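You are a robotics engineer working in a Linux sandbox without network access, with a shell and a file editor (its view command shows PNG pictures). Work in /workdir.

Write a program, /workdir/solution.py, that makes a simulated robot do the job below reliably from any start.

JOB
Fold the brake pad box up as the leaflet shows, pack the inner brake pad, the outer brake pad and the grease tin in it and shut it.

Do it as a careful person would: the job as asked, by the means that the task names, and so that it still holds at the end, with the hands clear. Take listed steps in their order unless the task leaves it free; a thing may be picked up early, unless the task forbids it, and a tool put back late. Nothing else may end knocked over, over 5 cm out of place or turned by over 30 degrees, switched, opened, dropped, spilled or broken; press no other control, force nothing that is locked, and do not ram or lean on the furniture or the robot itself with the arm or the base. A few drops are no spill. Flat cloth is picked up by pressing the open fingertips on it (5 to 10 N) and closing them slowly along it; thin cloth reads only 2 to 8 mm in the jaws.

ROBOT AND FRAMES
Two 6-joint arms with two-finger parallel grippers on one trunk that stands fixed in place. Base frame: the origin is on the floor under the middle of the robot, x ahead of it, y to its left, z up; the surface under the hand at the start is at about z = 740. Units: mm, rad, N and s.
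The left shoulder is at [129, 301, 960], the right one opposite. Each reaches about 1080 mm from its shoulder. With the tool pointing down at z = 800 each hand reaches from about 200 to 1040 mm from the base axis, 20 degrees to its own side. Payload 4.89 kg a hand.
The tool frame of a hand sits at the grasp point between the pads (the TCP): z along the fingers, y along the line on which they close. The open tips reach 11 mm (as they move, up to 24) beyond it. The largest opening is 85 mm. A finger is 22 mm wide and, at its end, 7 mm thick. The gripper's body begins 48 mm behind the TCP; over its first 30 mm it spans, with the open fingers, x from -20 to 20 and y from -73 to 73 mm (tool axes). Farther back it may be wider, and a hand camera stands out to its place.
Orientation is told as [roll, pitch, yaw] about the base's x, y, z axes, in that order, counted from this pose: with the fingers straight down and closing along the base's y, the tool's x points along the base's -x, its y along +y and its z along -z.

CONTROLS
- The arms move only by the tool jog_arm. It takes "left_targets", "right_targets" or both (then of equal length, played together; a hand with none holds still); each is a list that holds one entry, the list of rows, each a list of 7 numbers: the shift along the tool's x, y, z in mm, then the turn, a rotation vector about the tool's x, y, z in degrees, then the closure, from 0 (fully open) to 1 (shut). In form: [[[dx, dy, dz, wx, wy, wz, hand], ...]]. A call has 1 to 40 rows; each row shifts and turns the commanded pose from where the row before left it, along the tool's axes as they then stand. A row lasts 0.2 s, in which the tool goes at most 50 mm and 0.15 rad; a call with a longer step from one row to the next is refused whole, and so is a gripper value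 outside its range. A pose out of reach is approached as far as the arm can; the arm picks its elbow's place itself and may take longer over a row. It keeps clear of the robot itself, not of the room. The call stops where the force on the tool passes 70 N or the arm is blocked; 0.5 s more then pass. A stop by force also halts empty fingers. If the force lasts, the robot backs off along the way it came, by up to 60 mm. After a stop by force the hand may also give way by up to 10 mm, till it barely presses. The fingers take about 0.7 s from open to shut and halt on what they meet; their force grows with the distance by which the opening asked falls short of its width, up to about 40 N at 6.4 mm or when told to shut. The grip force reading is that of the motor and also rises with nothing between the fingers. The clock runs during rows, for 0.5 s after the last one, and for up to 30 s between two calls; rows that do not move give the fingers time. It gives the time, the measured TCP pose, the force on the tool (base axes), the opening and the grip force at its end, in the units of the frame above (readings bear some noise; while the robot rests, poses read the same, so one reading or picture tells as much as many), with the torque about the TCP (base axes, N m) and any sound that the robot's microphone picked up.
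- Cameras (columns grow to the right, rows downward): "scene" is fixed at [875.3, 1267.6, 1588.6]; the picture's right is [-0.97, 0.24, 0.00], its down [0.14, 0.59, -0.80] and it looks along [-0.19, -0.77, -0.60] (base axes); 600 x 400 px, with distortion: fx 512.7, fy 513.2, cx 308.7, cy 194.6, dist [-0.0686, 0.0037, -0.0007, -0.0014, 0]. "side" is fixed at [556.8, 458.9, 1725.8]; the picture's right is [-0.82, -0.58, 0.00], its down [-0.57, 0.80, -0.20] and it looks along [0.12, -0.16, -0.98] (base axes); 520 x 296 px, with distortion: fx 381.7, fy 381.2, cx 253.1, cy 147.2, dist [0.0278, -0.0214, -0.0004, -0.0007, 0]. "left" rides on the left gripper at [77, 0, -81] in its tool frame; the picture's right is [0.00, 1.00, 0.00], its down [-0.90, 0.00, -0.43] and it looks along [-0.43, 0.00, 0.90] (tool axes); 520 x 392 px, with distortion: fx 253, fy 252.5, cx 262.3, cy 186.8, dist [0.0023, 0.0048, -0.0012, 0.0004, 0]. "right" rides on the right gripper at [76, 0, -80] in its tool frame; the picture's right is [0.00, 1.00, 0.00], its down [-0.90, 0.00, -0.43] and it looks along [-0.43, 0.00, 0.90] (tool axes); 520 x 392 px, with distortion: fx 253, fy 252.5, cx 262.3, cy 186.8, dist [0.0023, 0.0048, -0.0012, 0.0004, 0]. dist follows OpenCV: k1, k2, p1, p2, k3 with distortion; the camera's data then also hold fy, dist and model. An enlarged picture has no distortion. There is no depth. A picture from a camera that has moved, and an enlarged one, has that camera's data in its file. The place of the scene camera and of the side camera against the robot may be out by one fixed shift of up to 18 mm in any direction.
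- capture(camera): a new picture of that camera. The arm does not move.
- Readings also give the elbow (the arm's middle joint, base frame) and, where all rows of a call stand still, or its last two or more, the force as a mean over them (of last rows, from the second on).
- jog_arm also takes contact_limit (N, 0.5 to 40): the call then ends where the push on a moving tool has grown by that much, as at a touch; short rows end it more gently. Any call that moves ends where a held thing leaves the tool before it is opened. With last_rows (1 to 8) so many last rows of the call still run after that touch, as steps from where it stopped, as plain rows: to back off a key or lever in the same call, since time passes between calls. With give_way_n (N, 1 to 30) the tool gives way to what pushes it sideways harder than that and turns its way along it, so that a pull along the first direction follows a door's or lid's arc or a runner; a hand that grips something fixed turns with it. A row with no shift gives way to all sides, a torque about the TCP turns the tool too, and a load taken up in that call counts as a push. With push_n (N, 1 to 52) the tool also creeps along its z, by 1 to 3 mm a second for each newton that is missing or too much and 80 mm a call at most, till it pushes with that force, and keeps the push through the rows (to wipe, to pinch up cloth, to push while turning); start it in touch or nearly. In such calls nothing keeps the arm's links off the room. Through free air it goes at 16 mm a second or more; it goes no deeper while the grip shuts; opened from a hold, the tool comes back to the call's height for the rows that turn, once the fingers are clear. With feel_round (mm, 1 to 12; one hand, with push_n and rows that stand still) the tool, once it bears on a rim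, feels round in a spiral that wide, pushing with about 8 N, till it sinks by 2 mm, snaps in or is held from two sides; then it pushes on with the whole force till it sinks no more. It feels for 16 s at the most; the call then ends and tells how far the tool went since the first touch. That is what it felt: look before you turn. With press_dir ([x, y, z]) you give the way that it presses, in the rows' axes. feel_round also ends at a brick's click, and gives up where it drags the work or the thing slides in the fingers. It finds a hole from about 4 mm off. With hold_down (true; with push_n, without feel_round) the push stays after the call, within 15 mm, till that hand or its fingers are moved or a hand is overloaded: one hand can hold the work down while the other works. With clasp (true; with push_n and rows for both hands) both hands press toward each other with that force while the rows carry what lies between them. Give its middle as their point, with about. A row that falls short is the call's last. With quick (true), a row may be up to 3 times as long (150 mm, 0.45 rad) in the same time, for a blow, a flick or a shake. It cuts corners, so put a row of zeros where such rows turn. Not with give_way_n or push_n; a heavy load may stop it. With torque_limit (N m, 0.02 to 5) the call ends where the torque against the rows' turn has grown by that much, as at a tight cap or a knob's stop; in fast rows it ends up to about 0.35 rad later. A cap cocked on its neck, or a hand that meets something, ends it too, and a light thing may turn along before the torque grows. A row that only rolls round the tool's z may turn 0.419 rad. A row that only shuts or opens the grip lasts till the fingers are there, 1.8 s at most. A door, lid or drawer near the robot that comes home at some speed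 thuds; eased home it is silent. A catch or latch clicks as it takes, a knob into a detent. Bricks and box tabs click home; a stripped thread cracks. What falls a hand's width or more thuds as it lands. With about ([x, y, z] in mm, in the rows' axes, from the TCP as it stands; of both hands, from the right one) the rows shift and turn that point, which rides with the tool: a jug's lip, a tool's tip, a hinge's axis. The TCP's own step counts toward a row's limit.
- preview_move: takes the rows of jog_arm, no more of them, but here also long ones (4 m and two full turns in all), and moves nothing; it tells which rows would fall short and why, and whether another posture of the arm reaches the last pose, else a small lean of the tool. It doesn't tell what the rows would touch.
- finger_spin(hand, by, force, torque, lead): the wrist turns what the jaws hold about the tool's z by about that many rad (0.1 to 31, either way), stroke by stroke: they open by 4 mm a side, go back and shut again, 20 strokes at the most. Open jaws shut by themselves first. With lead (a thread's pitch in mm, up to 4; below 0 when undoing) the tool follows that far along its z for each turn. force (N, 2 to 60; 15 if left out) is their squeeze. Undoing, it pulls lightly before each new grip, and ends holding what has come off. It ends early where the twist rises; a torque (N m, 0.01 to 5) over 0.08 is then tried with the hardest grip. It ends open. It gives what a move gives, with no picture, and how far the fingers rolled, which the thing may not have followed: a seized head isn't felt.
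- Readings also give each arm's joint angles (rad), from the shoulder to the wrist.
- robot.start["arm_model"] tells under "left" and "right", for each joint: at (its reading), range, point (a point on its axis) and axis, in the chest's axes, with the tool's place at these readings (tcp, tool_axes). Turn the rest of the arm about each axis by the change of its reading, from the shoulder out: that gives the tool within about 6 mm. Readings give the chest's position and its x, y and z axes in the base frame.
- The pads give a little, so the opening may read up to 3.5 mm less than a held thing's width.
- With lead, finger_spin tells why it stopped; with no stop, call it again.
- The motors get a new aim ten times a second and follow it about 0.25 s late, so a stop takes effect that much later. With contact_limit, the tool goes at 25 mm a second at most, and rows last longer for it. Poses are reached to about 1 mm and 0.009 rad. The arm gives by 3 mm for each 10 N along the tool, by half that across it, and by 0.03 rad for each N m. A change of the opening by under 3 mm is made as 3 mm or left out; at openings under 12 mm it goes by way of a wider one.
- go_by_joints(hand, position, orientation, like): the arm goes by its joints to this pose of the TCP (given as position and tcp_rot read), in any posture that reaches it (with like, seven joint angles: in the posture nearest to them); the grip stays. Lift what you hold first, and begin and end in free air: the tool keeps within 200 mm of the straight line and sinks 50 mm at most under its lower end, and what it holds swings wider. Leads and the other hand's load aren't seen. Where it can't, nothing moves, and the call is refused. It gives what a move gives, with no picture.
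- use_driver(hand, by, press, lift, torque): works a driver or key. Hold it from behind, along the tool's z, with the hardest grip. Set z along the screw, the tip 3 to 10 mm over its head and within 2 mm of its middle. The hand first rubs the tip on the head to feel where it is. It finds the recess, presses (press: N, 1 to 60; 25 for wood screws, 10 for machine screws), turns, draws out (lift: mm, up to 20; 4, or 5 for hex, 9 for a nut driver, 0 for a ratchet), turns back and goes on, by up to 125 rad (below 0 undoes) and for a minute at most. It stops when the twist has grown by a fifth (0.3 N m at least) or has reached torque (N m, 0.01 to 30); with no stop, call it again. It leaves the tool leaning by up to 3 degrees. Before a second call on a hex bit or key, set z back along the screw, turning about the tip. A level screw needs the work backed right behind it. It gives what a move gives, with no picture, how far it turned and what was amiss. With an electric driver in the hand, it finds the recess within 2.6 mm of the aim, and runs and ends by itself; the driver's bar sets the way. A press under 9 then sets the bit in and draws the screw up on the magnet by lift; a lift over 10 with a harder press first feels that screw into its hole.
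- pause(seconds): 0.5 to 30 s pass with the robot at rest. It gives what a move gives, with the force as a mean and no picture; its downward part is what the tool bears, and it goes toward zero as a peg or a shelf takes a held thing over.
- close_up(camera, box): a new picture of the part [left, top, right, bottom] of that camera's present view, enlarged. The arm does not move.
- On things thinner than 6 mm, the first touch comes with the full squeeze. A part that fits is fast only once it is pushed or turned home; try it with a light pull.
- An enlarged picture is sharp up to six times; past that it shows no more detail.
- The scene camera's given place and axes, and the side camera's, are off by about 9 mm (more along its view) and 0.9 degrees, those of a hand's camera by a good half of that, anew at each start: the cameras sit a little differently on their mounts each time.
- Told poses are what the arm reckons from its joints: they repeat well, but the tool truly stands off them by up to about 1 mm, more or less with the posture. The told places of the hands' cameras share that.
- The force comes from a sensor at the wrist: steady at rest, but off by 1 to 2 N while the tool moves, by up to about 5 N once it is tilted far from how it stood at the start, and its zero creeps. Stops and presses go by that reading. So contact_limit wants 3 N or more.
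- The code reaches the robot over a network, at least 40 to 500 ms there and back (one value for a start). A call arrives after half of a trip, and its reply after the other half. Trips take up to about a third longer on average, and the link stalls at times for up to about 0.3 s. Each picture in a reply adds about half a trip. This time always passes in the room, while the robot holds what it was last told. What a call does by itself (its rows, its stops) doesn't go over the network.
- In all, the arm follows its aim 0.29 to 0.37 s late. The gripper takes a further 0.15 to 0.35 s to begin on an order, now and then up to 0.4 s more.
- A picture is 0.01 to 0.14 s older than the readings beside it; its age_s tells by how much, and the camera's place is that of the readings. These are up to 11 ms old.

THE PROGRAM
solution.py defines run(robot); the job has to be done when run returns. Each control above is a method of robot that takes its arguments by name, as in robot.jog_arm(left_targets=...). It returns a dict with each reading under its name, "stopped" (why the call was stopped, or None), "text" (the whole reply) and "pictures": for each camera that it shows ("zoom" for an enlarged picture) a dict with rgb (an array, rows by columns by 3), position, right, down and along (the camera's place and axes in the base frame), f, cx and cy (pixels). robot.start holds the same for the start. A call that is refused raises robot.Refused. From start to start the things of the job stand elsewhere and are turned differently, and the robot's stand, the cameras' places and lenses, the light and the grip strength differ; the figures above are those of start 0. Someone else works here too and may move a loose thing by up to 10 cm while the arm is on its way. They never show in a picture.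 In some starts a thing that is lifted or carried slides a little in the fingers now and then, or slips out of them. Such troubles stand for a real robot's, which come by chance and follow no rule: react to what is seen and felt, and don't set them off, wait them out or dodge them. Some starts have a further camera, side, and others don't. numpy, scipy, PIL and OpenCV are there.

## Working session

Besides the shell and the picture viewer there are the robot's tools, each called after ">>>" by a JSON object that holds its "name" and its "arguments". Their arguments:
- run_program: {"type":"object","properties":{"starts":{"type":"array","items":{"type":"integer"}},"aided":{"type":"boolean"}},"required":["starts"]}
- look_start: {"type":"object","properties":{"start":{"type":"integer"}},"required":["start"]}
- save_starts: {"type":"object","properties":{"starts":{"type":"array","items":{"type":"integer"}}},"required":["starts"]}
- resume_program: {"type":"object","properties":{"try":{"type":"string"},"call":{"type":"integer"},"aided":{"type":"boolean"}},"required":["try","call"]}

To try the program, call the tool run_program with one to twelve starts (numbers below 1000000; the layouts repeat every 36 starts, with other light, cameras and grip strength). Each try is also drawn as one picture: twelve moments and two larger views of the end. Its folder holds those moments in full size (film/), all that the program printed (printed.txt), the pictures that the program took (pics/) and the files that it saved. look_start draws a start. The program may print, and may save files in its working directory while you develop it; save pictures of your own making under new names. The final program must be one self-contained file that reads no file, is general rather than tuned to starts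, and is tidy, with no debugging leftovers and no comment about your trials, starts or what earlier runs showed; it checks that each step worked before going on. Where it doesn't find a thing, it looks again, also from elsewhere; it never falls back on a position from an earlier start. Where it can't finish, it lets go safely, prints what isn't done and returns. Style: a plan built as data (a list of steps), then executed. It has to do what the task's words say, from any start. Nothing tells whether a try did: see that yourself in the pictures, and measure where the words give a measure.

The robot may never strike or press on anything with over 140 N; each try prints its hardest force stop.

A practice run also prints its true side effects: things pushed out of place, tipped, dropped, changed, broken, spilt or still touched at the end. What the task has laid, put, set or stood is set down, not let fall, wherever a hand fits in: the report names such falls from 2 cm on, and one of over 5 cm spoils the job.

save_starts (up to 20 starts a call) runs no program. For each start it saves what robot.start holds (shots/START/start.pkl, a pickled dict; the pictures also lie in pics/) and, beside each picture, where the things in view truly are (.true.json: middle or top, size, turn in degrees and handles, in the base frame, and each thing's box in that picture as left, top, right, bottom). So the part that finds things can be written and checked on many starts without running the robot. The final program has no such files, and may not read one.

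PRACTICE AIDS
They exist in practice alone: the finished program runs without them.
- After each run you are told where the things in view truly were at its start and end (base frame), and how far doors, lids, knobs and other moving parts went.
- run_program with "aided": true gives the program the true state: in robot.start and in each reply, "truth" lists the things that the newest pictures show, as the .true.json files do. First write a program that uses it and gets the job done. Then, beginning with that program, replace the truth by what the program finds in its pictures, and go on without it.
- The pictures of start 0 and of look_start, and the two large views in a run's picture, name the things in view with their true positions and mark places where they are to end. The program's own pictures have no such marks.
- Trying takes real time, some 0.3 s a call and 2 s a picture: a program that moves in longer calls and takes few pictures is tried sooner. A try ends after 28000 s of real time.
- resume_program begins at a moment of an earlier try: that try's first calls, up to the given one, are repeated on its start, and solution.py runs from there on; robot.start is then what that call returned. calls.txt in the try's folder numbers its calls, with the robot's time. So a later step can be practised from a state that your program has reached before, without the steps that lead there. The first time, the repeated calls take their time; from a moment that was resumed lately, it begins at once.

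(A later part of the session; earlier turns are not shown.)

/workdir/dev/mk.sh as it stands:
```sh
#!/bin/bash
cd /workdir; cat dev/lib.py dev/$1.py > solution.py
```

```bash
cd /workdir; wc -l src/*; cat mk.sh; ls runs | tail -5
```

```text
   152 src/a_base.py
   115 src/b_box.py
   305 src/c_see.py
   202 src/d_folds.py
   505 src/e_plan.py
   103 src/f_arms.py
   655 src/g_job.py
   119 src/z_dev.py
  2156 total
#!/bin/bash
# mk.sh final | mk.sh [stop_step] [run_dir step]
cd /workdir
if [ "$1" = final ]; then cat src/[a-g]_*.py > solution.py; exit; fi
python - "$@" <<'PY'
import sys,glob,pickle
s=''.join(open(f).read() for f in sorted(glob.glob('src/[a-g]_*.py')))+open('src/z_dev.py').read()
x=''
if len(sys.argv)>1 and sys.argv[1]!='-': x+=f'_STOP = {sys.argv[1]}\n'
if len(sys.argv)>3:
    rr=sys.argv[2].split("_"); d=glob.glob(f"runs/{int(rr[0]):03d}_"+("start"+rr[1] if rr[1:] else "*"))[0]; a=sys.argv[3]; st=pickle.load(open(f'{d}/cap{int(a[1:]):03d}.pkl','rb'))['state'] if a[0]=='c' else pickle.load(open(f'{d}/state{int(a):02d}.pkl','rb')); x+=f'_RESUME = {st!r}\n'; print(d,'call',st['n'])
open('solution.py','w').write(s.replace('#@@\n',x))
PY
python -c "import solution"
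077_start31
078_start31
079_start31
080_start31
081_start31
```

```bash
cd /workdir; cat src/e_plan.py
```

```text
# ---------------------------------------------------------------- the room

def thing_balls(name, place):
    """Centres of balls of radius 25 that cover a pad or the tin."""
    return place.to_base(np.array([(x, 0, 5) for x in ((-32, 0, 32) if SOLIDS[name] is PAD else (0,))]))


def nearest(points, others):
    """Least distance from each set of points to the others."""
    return cKDTree(others).query(points)[0].min(-1)


class Room:
    """What is known of the workplace, and how far an arm keeps from everything in it."""

    def __init__(self):
        self.table = self.leaflet = self.box = None
        self.angles, self.things = dict(FLAT), {}

    def from_leaflet(self, points):
        if self.leaflet is None:
            return points[..., 2] - TABLE_Z - LEAFLET_HEIGHT
        x, y, z = np.moveaxis(self.leaflet.to_local(points), -1, 0)
        face = unit(vec(-LEAFLET_HEIGHT, LEAFLET_RIDGE))
        before = np.maximum.reduce([face[0] * y + face[1] * z, y - LEAFLET_DEPTH, z - LEAFLET_HEIGHT])
        return np.hypot(np.maximum(before, 0), np.maximum(abs(x) - LEAFLET_HALF, 0))

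    def from_wall(self, points):
        """The table's edge behind the leaflet counts as a wall."""
        if self.leaflet is None:
            return np.full(points.shape[:-1], np.inf)
        back = self.leaflet.axes[:, 1] @ self.table.axes[:, :2]
        i = np.argmax(abs(back))
        return TABLE_HALF[i] - np.sign(back[i]) * self.table.to_local(points)[..., i]

    def from_table_edge(self, points):
        return (TABLE_HALF - abs(self.table.to_local(points)[..., :2])).min(-1)

    def loose(self, but=()):
        return np.concatenate([np.zeros((1, 3))] + [thing_balls(*thing) for thing in self.things.items()
                                                    if thing[0] not in but])

    def card(self, above=-1):
        """Points on the box's card, but for those that lie lower than above."""
        if self.box is None:
            return np.zeros((1, 3))
        points = card_points(self.angles)
        return np.concatenate([np.zeros((1, 3)), self.box.to_base(points[points[:, 2] > above])])

    def margin(self, hand, tips, Rs, but=()):
        """For each pose how many mm the arm has to spare, and the balls that cover it."""
        arm = Posture(hand, tips, Rs)
        around = np.minimum(self.from_leaflet(arm.balls), self.from_wall(arm.balls)) - RADII - 10
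        stand = np.maximum(arm.balls[..., 0] - 150, arm.balls[..., 2] - 820) - RADII
        things = self.loose(but)
        low = gaps(arm.balls[:, :12], RADII[:12], things, np.full(len(things), 25.))
        return np.minimum.reduce([arm.slack, around.min(1), stand.min(1), 2 * low + 16]), arm.balls


def between(balls, others):
    """Gap from each of several arms to all of the other arm's poses."""
    return gaps(balls, RADII, others.reshape(-1, 3), np.tile(RADII, len(others)))


def alone(hand, balls):
    """The margin that an arm has from the other one at its rest."""
    return between(balls, RESTING[OTHER[hand]]) - 15


def from_card(balls, card):
    return gaps(balls[:, :len(GRIPPER)], GRIPPER[:, 3], card, np.zeros(len(card)))


# ---------------------------------------------------------------- routes and viewpoints

REST = {'left': (vec(380, 450, 1080), tool(-X)), 'right': (vec(380, -370, 1080), tool(-X))}
RESTING = {hand: Posture(hand, *stack([REST[hand]])).balls for hand in HANDS}
ROW_SHIFT, ROW_TURN = 45, 7.5


def unwound(hand, pose):
    """A hand's axes as a lean and a heading that runs on through the wrist's range."""
    arm, R = Posture(hand, *stack([pose])), pose[1]
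    axis = np.cross(-Z, R[:, 2])
    lean = axis / max(np.linalg.norm(axis), 1e-9) * np.degrees(np.arctan2(np.linalg.norm(axis), -R[2, 2]))
    about = arm.pan[0] + 180 - arm.roll[0]
    return np.append(lean, about + wrap(bearing(spin(-lean) @ R[:, 0]) - about))


def routes(hand, start, goal, winding):
    """Ways between two poses, as lists of poses: up, across at some height, and down."""
    def over(pose, height):
        tip = pose[0] + max(height - pose[0][2], 0) * Z
        arm = Posture(hand, *stack([(tip, pose[1])]))
        inward = unit((arm.shoulder[0] - tip) * (1, 1, 0))
        return tip + inward * np.clip((25 - arm.slack[0]) / 2, 0, (tip[2] - pose[0][2]) / 2)
    first, last, chance = unwound(hand, start), unwound(hand, goal), np.random.default_rng(0)
    for height in (0, 70, 130, 210, 290, 360):
        up, down = over(start, TABLE_Z + height), over(goal, TABLE_Z + height)
        middle = (up + down) / 2
        aside = np.cross(unit(down - up + 1e-3), Z)
        bends = [(k * (REST[hand][0] - middle) * (1, 1, 0), .5) for k in (0, .3, .6, 1)]
        bends += [(k * aside, .5) for k in (130, -130, 260, -260)]
        bends += [(chance.normal(size=3) * (130, 130, min(height / 3, 40)), chance.random(4)) for _ in range(40 * winding)]
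        for bend, share in bends:
            stops = [(start[0], first), (up, first), (middle + bend, first + (last - first) * share),
                     (down, last), (goal[0], last)]
            poses = []
            for (p, a), (q, b) in zip(stops, stops[1:]):
                n = int(np.ceil(max(np.linalg.norm(q - p) / ROW_SHIFT, np.linalg.norm(b - a) / ROW_TURN) - 1e-6))
                poses += [(p + (q - p) * k, spin((a + (b - a) * k)[:3]) @ tool(heading((a + (b - a) * k)[3])))
                          for k in np.arange(1, n + 1) / max(n, 1)]
            if min(tip[2] for tip, _ in poses or [goal]) >= min(start[0][2], goal[0][2]) - 1:
                yield poses or [goal]


def fall_risk(poses):
    """A thing may slip from the jaws, so it is carried low."""
    return sum(max(tip[2] - TABLE_Z - 40, 0) for tip, _ in poses) / 3


def plan_route(room, hand, start, goal, other, carried=None, winding=False):
    """The shortest way that keeps clear of everything, or None. other are the other arm's balls."""
    card = room.card(6)

    def margins(poses, between_them=(1 / 3, 2 / 3)):
        tips, Rs = stack(poses)
        spare, balls = room.margin(hand, tips, Rs, [carried])
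        before = np.concatenate([balls[:1], balls[:-1]])
        free = 2 * np.min([from_card(balls + k * (before - balls), card) for k in (0, *between_them)], 0)
        if not carried:
            return np.array([spare, free, between(balls, other[None]) - 10])
        load = np.array([thing_balls(carried, Place(tip + 12 * Z, bearing(R[:, 0]))) for tip, R in poses])
        return np.array([spare, free - 36, between(balls, other[None]) - 10,
                         2 * nearest(load, card) - 70, room.from_table_edge(tips) - 25])

    def tightness(poses):
        """An end may lie closer to something than is wanted; the way has to get clear from there."""
        tips, spare = stack(poses)[0], margins(poses)
        away = np.linalg.norm(tips - tips[[0, -1], None], axis=-1)
        if (spare < np.minimum((ends[..., None] + away / 10).min(1), 2) - 2).any():
            return np.inf
        return (np.maximum(20 - spare.min(0), 0) ** 2).sum() / 40
    ends = margins([start, goal], ())
    if ends[2, 1] < -8:
        return None
    ways = [(len(poses) + (fall_risk(poses) if carried else 0), poses)
            for poses in routes(hand, start, goal, winding or bool(carried))]
    best = (np.inf, None)
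    for effort, poses in sorted(ways, key=lambda way: way[0]):
        if effort < best[0]:
            best = min(best, (effort + tightness([start] + poses), poses), key=lambda way: way[0])
    return best[1]


def side_step(room, hand, start, other):
    """A short straight way that takes a hand as far as can be from the other arm."""
    shifts = np.array([70 * unit(vec(*way)) for way in itertools.product((-1, 0, 1), repeat=3) if any(way)])
    tips = (start[0] + np.linspace(0, 1, 5)[:, None, None] * shifts).reshape(-1, 3)
    spare, balls = room.margin(hand, tips, np.tile(start[1], (len(tips), 1, 1)))
    spare = np.minimum(spare, 2 * from_card(balls, room.card())).reshape(5, -1)
    gap = between(balls, other[None]).reshape(5, -1)
    clear = (spare.min(0) >= np.minimum(spare[0], 5) - 1) & (gap.min(0) >= gap[0] - 1)
    return [(tip, start[1]) for tip in tips.reshape(5, -1, 3)[1:, np.argmax(gap[-1] - 1000 * ~clear)]] * int(clear.any())


LEANS = [(X, 0)] + [(heading(to), lean) for lean in (15, 30, 45) for to in range(0, 360, 45)]
LOOK_AXES = np.array([tool(heading(yaw), *lean) for lean in LEANS for yaw in range(0, 360, 30)])
CAMERA_AT = vec(77, 0, -105)
CAMERA_AXES = np.array([(0, -.9, -.43), (1, 0, 0), (0, -.43, .9)])
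SIGHT = unit(vec(-.19, 0, .98))


def viewpoints(room, hand, points, others, distance, cost):
    """(score, pose) for the poses from which a hand's camera best sees the points.

    cost(eyes, Rs) adds to their price; others are the other arm's balls, now and to come.
    """
    Rs = np.tile(LOOK_AXES, (3, 1, 1))
    far = np.repeat(distance * vec(1, 1.2, 1.5), len(LOOK_AXES))
    eyes = (points.min(0) + points.max(0)) / 2 - far[:, None] * (Rs @ SIGHT)
    tips = eyes - Rs @ CAMERA_AT
    spare, balls = room.margin(hand, tips, Rs)
    spare = np.minimum.reduce([spare, between(balls, others) - 25, from_card(balls, room.card()) - 25])
    keep = spare > 12
    if not keep.any():
        return []
    Rs, far, eyes, tips, spare = Rs[keep], far[keep], eyes[keep], tips[keep], spare[keep]
    rays = points - eyes[:, None]
    x, y, z = np.moveaxis(rays @ Rs @ CAMERA_AXES, -1, 0)
    inside = (abs(x) < .95 * z) & (y > -.68 * z) & (y < .13 * z)
    to_balls = others[0] - eyes[:, None]
    along = np.clip(rays @ to_balls.transpose(0, 2, 1) / (rays ** 2).sum(-1, keepdims=True), 0, 1)
    apart = (to_balls ** 2).sum(-1)[:, None] - along ** 2 * (rays ** 2).sum(-1, keepdims=True)
    seen = inside & (apart > (RADII + 5) ** 2).all(-1)
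    score = 100 * seen.mean(1) + np.minimum(spare, 30) / 2 - 40 * far / distance - cost(eyes, Rs)
    return [(score[i], (tips[i], Rs[i])) for i in np.argsort(-score)[:60:3]]


def angle_to(Rs, R):
    return np.degrees(np.arccos(np.clip(((Rs * R).sum((-1, -2)) - 1) / 2, -1, 1)))


def slant(rays, direction):
    return np.degrees(np.arccos(np.clip(rays @ unit(direction) / np.linalg.norm(rays, axis=-1), -1, 1)))


# ---------------------------------------------------------------- choosing hands and places

def moves_of(actions):
    parts = [action.moves + action.rise + action.rest if isinstance(action, Lift) else getattr(action, 'moves', [action])
             for action in actions]
    return [move for part in parts for move in part if isinstance(move, Move)]


def key_poses(moves, spacing=35):
    """A thinned list of poses that stands for the moves, with the way in and out from above."""
    kept = [(moves[0].tip + 50 * Z, moves[0].R), (moves[-1].tip + 50 * Z, moves[-1].R)]
    extremes = [pick(moves, key=lambda move: move.tip[i]) for i in range(2) for pick in (min, max)]
    for apart, some in ((5, extremes), (spacing, moves)):
        for move in some:
            if min(np.linalg.norm(move.tip - tip) for tip, _ in kept) > apart:
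                kept.append(move[:2])
    return stack(kept)


PRESS_AXES = [(tool(heading(to + twist), heading(to), lean), lean / 6 + (twist > 0))
              for lean in (12, 21, 30) for to in range(0, 360, 45) for twist in (0, 45, 90, 180, 270, 315)]
ENOUGH = 25


def cramped(hand, tip):
    """A small price for working close to the shoulder, where the arm is at its stiffest."""
    return max(400 - np.linalg.norm((tip - SHOULDER[hand])[:2]), 0) / 12


class Chooser:
    """The ways to make one fold from these angles: which hand works, and how the other holds."""

    def __init__(self, fold_, angles):
        self.ways = []
        card = np.concatenate([card_points({**angles, **stage}) for stage in [{}] + fold_.stages])
        card = np.concatenate([-100 * Z[None], card[card[:, 2] > 8]])
        tips, Rs = stack([resting_on(vec(x, y, CARD), R) for x, y in fold_.spots for R, _ in PRESS_AXES])
        cost = np.tile([cost for _, cost in PRESS_AXES], len(fold_.spots))
        balls, radii = gripper_balls(tips, Rs), GRIPPER[:, 3]
        free = from_card(balls, card)
        for R in fold_.facings:
            actions = fold_.actions(R, angles)
            poses = key_poses(moves_of(actions))
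            worker = gripper_balls(*poses).reshape(-1, 3)
            room = np.minimum(3 * free, gaps(balls, radii, worker, np.tile(radii, len(poses[0]))) + 8)
            keep = np.flatnonzero(room > 5)
            keep = keep[np.argsort(cost[keep] - np.minimum(room[keep], ENOUGH), kind='stable')]
            self.ways.append((actions, poses, tips[keep], Rs[keep], cost[keep], room[keep]))

    def best(self, room, place, but=(), tried=()):
        """(margin, working hand, its actions, the holding hand's pose in the box frame)

        Of ways with about the same margin, one that hasn't been tried is taken.
        """
        best, top = (-np.inf, None, None, None), -np.inf
        for (actions, poses, tips, Rs, cost, free), hand in itertools.product(self.ways, HANDS):
            spare, worker = room.margin(hand, *place.pose(poses), but)
            limit = min(spare.min(), ENOUGH)
            cost = (cost + 8 * min(tried.count((hand, tuple(actions[0].R[:, 0]))), 2)
                    + cramped(hand, place.to_base(actions[0].tip)))
            if limit - 2 <= top:
                continue
            held, holder = room.margin(OTHER[hand], *place.pose((tips, Rs)), but)
            bound = np.minimum(np.minimum(held, free), limit)
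            order = np.argsort(cost - bound, kind='stable')
            for i in range(0, len(order), 24):
                some = order[i:i + 24]
                if bound[some[0]] - cost[some[0]] <= top:
                    break
                margin = np.minimum(bound[some], between(holder[some], worker))
                k = np.argmax(margin - cost[some])
                if margin[k] - cost[some[k]] > top:
                    top, best = margin[k] - cost[some[k]], (margin[k], hand, actions, (tips[some[k]], Rs[some[k]]))
        return best


class Shutter:
    """The two ways to share out the shutting between the hands."""
    swing = key_poses([LID_WAIT] + LID_SWING + LID_TUCK)
    tuck = key_poses([FLAP_WAIT] + BACKSTOP + FLAP_TUCK)
    ways = [(None, swing), (None, tuck)]

    def best(self, room, place, but=(), tried=()):
        """(margin, the hand that swings the lid)"""
        margins = []
        for hand in HANDS:
            a, swinger = room.margin(hand, *place.pose(self.swing), but)
            b, tucker = room.margin(OTHER[hand], *place.pose(self.tuck), but)
            margins.append((min(a.min(), b.min(), between(swinger, tucker).min() + 5, ENOUGH), hand))
        return max(margins)


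def footing(choosers):
    """The points of the box frame at which fingers work low over the table."""
    tips = np.concatenate([way[1][0] for chooser in choosers for way in chooser.ways])
    return tips[tips[:, 2] < 30]


def way_of_box(start, goal):
    """Places that the box passes: it slides, then it turns."""
    shift, turn = goal.origin - start.origin, wrap(goal.yaw - start.yaw)
    slid = [start.moved(*(k * shift)[:2]) for k in np.linspace(0, 1, int(np.linalg.norm(shift) / 25) + 2)]
    return slid, [slid[-1].moved(0, 0, k * turn) for k in np.linspace(0, 1, int(abs(turn) / 5) + 2)]


def on_table(room, place, choosers):
    """How far the box, and the fingers that bear on the table, keep from its edges."""
    tips = np.concatenate([footing(choosers), raised(PANELS['floor'].outline, 0)])
    return room.from_table_edge(place.to_base(tips[tips[:, 2] < 13])).min() + 10


def work_place(room, choosers, effort, turns):
    """The nearest place for the box at which all these steps are in easy reach.

    The box stays where it is unless another place gives more margin than the effort of a move.
    """
    card, order = card_points(room.angles)[::3], list(choosers)
    options = sorted((np.hypot(dx, dy) / 60 + (turn != 0) * (6 + abs(turn) / 15) + effort * any((dx, dy, turn)),
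                      dx, dy, turn)
                     for dx, dy in itertools.product(range(-560, 561, 20), repeat=2) for turn in turns)
    best, top = room.box, -np.inf
    for cost, *change in options:
        if ENOUGH - cost <= top:
            break
        place = room.box.moved(*change)
        if max(np.linalg.norm((place.origin - shoulder)[:2]) for shoulder in SHOULDER.values()) > 960:
            continue
        margin = min(on_table(room, place, choosers) - 5, room.from_leaflet(place.to_base(card)).min() - 15, ENOUGH)
        if margin - cost <= max(top, -10) or min(room.from_leaflet(passed.to_base(card)).min()
                                                 for passed in way_of_box(room.box, place)[1]) < 15:
            continue
        for chooser in list(order):
            margin = min(margin, chooser.best(room, place, SOLIDS)[0])
            if margin - cost <= top:
                order.insert(0, order.pop(order.index(chooser)))
                break
        else:
            best, top = place, margin - cost
    return best


SLIDE_AXES = [(tool(heading(to + twist), heading(to), lean), lean / 5 + (twist > 0))
              for lean in (8, 20, 30, 40) for to in range(0, 360, 30) for twist in (0, 90, 180, 270)]


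def presses(room, hand, spots, places, but, card):
    """Ways for a hand to press on one of the spots all along the places, the best first.

    Each is (margin less cost, spot, tool axes, the arm's balls).
    """
    ways = [(spot, R, cost) for spot in spots for R, cost in SLIDE_AXES]
    margin, arms = ENOUGH, []
    for i, lift in ((0, 50), (0, 28), (0, 0), (len(places) // 2, 0), (-1, 0)):
        place = places[i]
        tips, Rs = stack([resting_on(place.to_base(spot) + lift * Z, R) for spot, R, _ in ways])
        spare, balls = room.margin(hand, tips, Rs, but)
        margin = np.minimum.reduce([spare.clip(None, margin), 3 * from_card(balls, card(place)), alone(hand, balls),
                                    room.from_table_edge(tips) - 10])
        arms.append(balls)
    arms = np.stack(arms, 1)
    return sorted([(margin[i] - cost, spot, R, arms[i]) for i, (spot, R, cost) in enumerate(ways) if margin[i] > 3],
                  key=lambda way: -way[0])


def box_presses(room, places, turning, packed):
    """{hand: (spot, tool axes)} for sliding the box with one hand or turning it with two."""
    standing = card_points(room.angles)
    standing = np.concatenate([-100 * Z[None], standing[standing[:, 2] > 8]])
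    spots = [(0, 0)] * (not packed) + [(0, 47), (0, -43)]
    if turning:
        spots = [(s * x, e * y) for s in (-1, 1) for e in (-1, 1)
                 for x, y in [(60, 45)] + [(112, 92)] * (room.angles[SIDE_NAME[s] + 'side'] < 5)]
        spots += [(0, 200)] * (room.angles['lid'] < 5)
    ways = {hand: presses(room, hand, raised(spots, CARD), places, SOLIDS, lambda place: place.to_base(standing))
            for hand in HANDS}
    if turning:
        found = [(min(a[0], b[0]) + np.linalg.norm(a[1] - b[1]) / 20, {'left': a[1:3], 'right': b[1:3]})
                 for a, b in itertools.product(ways['left'][::6][:40], ways['right'][::6][:40])
                 if np.linalg.norm(a[1] - b[1]) > 140 and between(a[3], b[3]).min() > 15]
    else:
        found = [(way[0], {hand: way[1:3]}) for hand in HANDS for way in ways[hand][:1]]
    if not found:
        raise Trouble('the box is out of reach for sliding')
    return max(found, key=lambda way: way[0])[1]


def free_ground(room, name, balls):
    """How far a thing, given by its balls at each of some places, lies from all else on the table."""
    return np.minimum.reduce([nearest(balls, room.card()) - 25, nearest(balls, room.loose([name])) - 50,
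                              room.from_leaflet(balls).min(1) - 32, room.from_table_edge(balls).min(1) - 40])


SHIFTS = raised(sorted(itertools.product(range(-450, 451, 15), repeat=2), key=lambda shift: np.hypot(*shift)), 0)


def thing_slide(room, name):
    """(contacts, places) for the shortest slide that brings a thing to where a hand can grasp it."""
    thing, standing = room.things[name], room.card(8)
    balls = thing_balls(name, thing)
    shifts = SHIFTS[free_ground(room, name, balls + SHIFTS[:, None]) > 6]
    least = min(free_ground(room, name, balls[None])[0] - 3, 4)
    for slack, wanted in ((0, 18), (12, 8)):
        passable = (shift for shift in shifts
                    if free_ground(room, name, balls + np.linspace(0, 1, 16)[:, None, None] * shift).min() > least - slack)
        good = (shift for shift in passable if best_grasp(room, name, thing.moved(*shift[:2])) > wanted)
        for shift in itertools.islice(good, 30):
            places = way_of_box(thing, thing.moved(*shift[:2]))[0]
            found = [(way[0], {hand: way[1:3]}) for hand in HANDS
                     for way in presses(room, hand, [THING_HEIGHT * Z], places, [name], lambda _: standing)[:1]]
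            if found:
                return max(found, key=lambda way: way[0])[1], places
    raise Trouble(f'there is no way to slide the {name}')


# Where each thing goes in the box, and the direction across which the jaws then hold it.
BERTHS = {INNER: (vec(-49, 3, CARD), X), OUTER: (vec(49, 3, CARD), X), GREASE: (vec(0, 3, CARD), Y)}
GRASP_OPENING, CARRY_HEIGHT, CROSS_HEIGHT = 62, 30, 58
OPEN_FINGERS = np.array([(0, s * y, -z) for s in (-1, 1) for y, z in ((36, 12), (38, 32), (46, 56))], float)
DOORSTEPS = raised([(-160, -20), (160, -20), (0, -160), (-160, -110), (160, -110)], 0)


def grasp_margins(room, name, hand, tips, Rs):
    """How many mm a hand has to spare in these poses round a thing, with its fingers open."""
    spare, balls = room.margin(hand, tips, Rs, [name])
    above, balls_above = room.margin(hand, tips + 45 * Z, Rs, [name])
    fingers = tips[:, None] + OPEN_FINGERS @ Rs.transpose(0, 2, 1)
    return np.minimum.reduce([spare, above, alone(hand, balls_above), 3 * from_card(balls, room.card(8)),
                              3 * (nearest(fingers, room.loose([name])) - 30), 3 * (nearest(fingers, room.card()) - 9)])


def grasps(room, name, thing, hand):
    """(margins, tips, tool axes) for the ways in which a hand can take a thing across its width."""
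    tips, Rs = stack([(thing.origin - Z, tool(heading(thing.yaw + turn)))
                      for turn in range(0, 360, 180 if SOLIDS[name] is PAD else 30)])
    return np.minimum(grasp_margins(room, name, hand, tips, Rs), ENOUGH), tips, Rs


def best_grasp(room, name, thing):
    return max(grasps(room, name, thing, hand)[0].max() for hand in HANDS)


def parkings(room, name, hand, grasp, keep_off):
    """(worth, pose) for setting down a thing held in this grasp, near by but off these points; the best first."""
    ways = []
    for turn in (0, -45, 45, -90, 90):
        place = Place(grasp[0] * (1, 1, 0) + TABLE_Z * Z, bearing(grasp[1][:, 0]) + turn)
        balls = thing_balls(name, place) + SHIFTS[:, None]
        free = np.minimum(free_ground(room, name, balls), nearest(balls, keep_off) - 10)
        shifts, free = SHIFTS[free > 15][::2], free[free > 15][::2]
        if len(shifts):
            tips, Rs = place.origin - Z + shifts, np.tile(tool(heading(place.yaw)), (len(shifts), 1, 1))
            margin = np.minimum(grasp_margins(room, name, hand, tips, Rs), free).clip(None, 1.6 * ENOUGH)
            worth, sector = margin - np.linalg.norm(shifts, axis=1) / 25 - abs(turn) / 30, bearing(shifts.T) // 60
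            chosen = [np.argmax(np.where(sector == k, worth, -np.inf)) for k in np.unique(sector)]
            ways += [(worth[i], (tips[i], Rs[i])) for i in chosen if margin[i] > 0]
    return sorted(ways, key=lambda way: -way[0])


def lifted(pose):
    return pose[0] + CARRY_HEIGHT * Z, pose[1]


def best_carry(room, name, ways):
    """The best of ways (worth, hand, grasp, where to, and more) to carry a thing, once their routes count too."""
    best = (-np.inf, None)
    for worth, hand, grasp, goal, *more in sorted(ways, key=lambda way: -way[0])[:16]:
        if worth > best[0]:
            poses = plan_route(room, hand, lifted(grasp), lifted(goal), RESTING[OTHER[hand]][0], name)
            if poses:
                best = max(best, (worth - fall_risk(poses) / 8, (hand, grasp, goal, *more)), key=lambda way: way[0])
    if best[1] is None:
        raise Trouble(f'no hand can carry the {name} to where it should go')
    return best[1]


def clearing(room, name, keep_off):
    """(hand, grasp, where to set it down) for taking a thing off these points."""
    return best_carry(room, name, [
        (worth + 2 * margin, hand, (tip, R), pose) for hand in HANDS
        for margin, tip, R in sorted(zip(*grasps(room, name, room.things[name], hand)), key=lambda way: -way[0])[:2]
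        if margin > 0 for worth, pose in parkings(room, name, hand, (tip, R), keep_off)[:6]])


def packing(room, name):
    """(hand, grasp, the pose beside the box that a thing is carried to, its pose in the box's frame)"""
    (berth, across), ways = BERTHS[name], []
    options = {hand: grasps(room, name, room.things[name], hand) for hand in HANDS}
    for (hand, (spare, tips, Rs)), side, step in itertools.product(options.items(), (-1, 1), DOORSTEPS):
        R = tool(side * np.cross(across, Z))
        poses = [room.box.pose((tip, R)) for tip in (step + CARRY_HEIGHT * Z, berth + CROSS_HEIGHT * Z, berth)]
        there, balls = room.margin(hand, *stack(poses), SOLIDS)
        margin = np.minimum(spare, min(there.min(), alone(hand, balls).min(), room.from_table_edge(poses[0][0]) - 5))
        worth = margin - angle_to(Rs, poses[0][1]) / 40 - np.linalg.norm(poses[0][0] - tips, axis=1) / 50
        ways += [(worth[i], hand, (tips[i], Rs[i]), room.box.pose((step, R)), (berth, R))
                 for i in np.argsort(-worth)[:3] if margin[i] > 0]
    return best_carry(room, name, ways)
```

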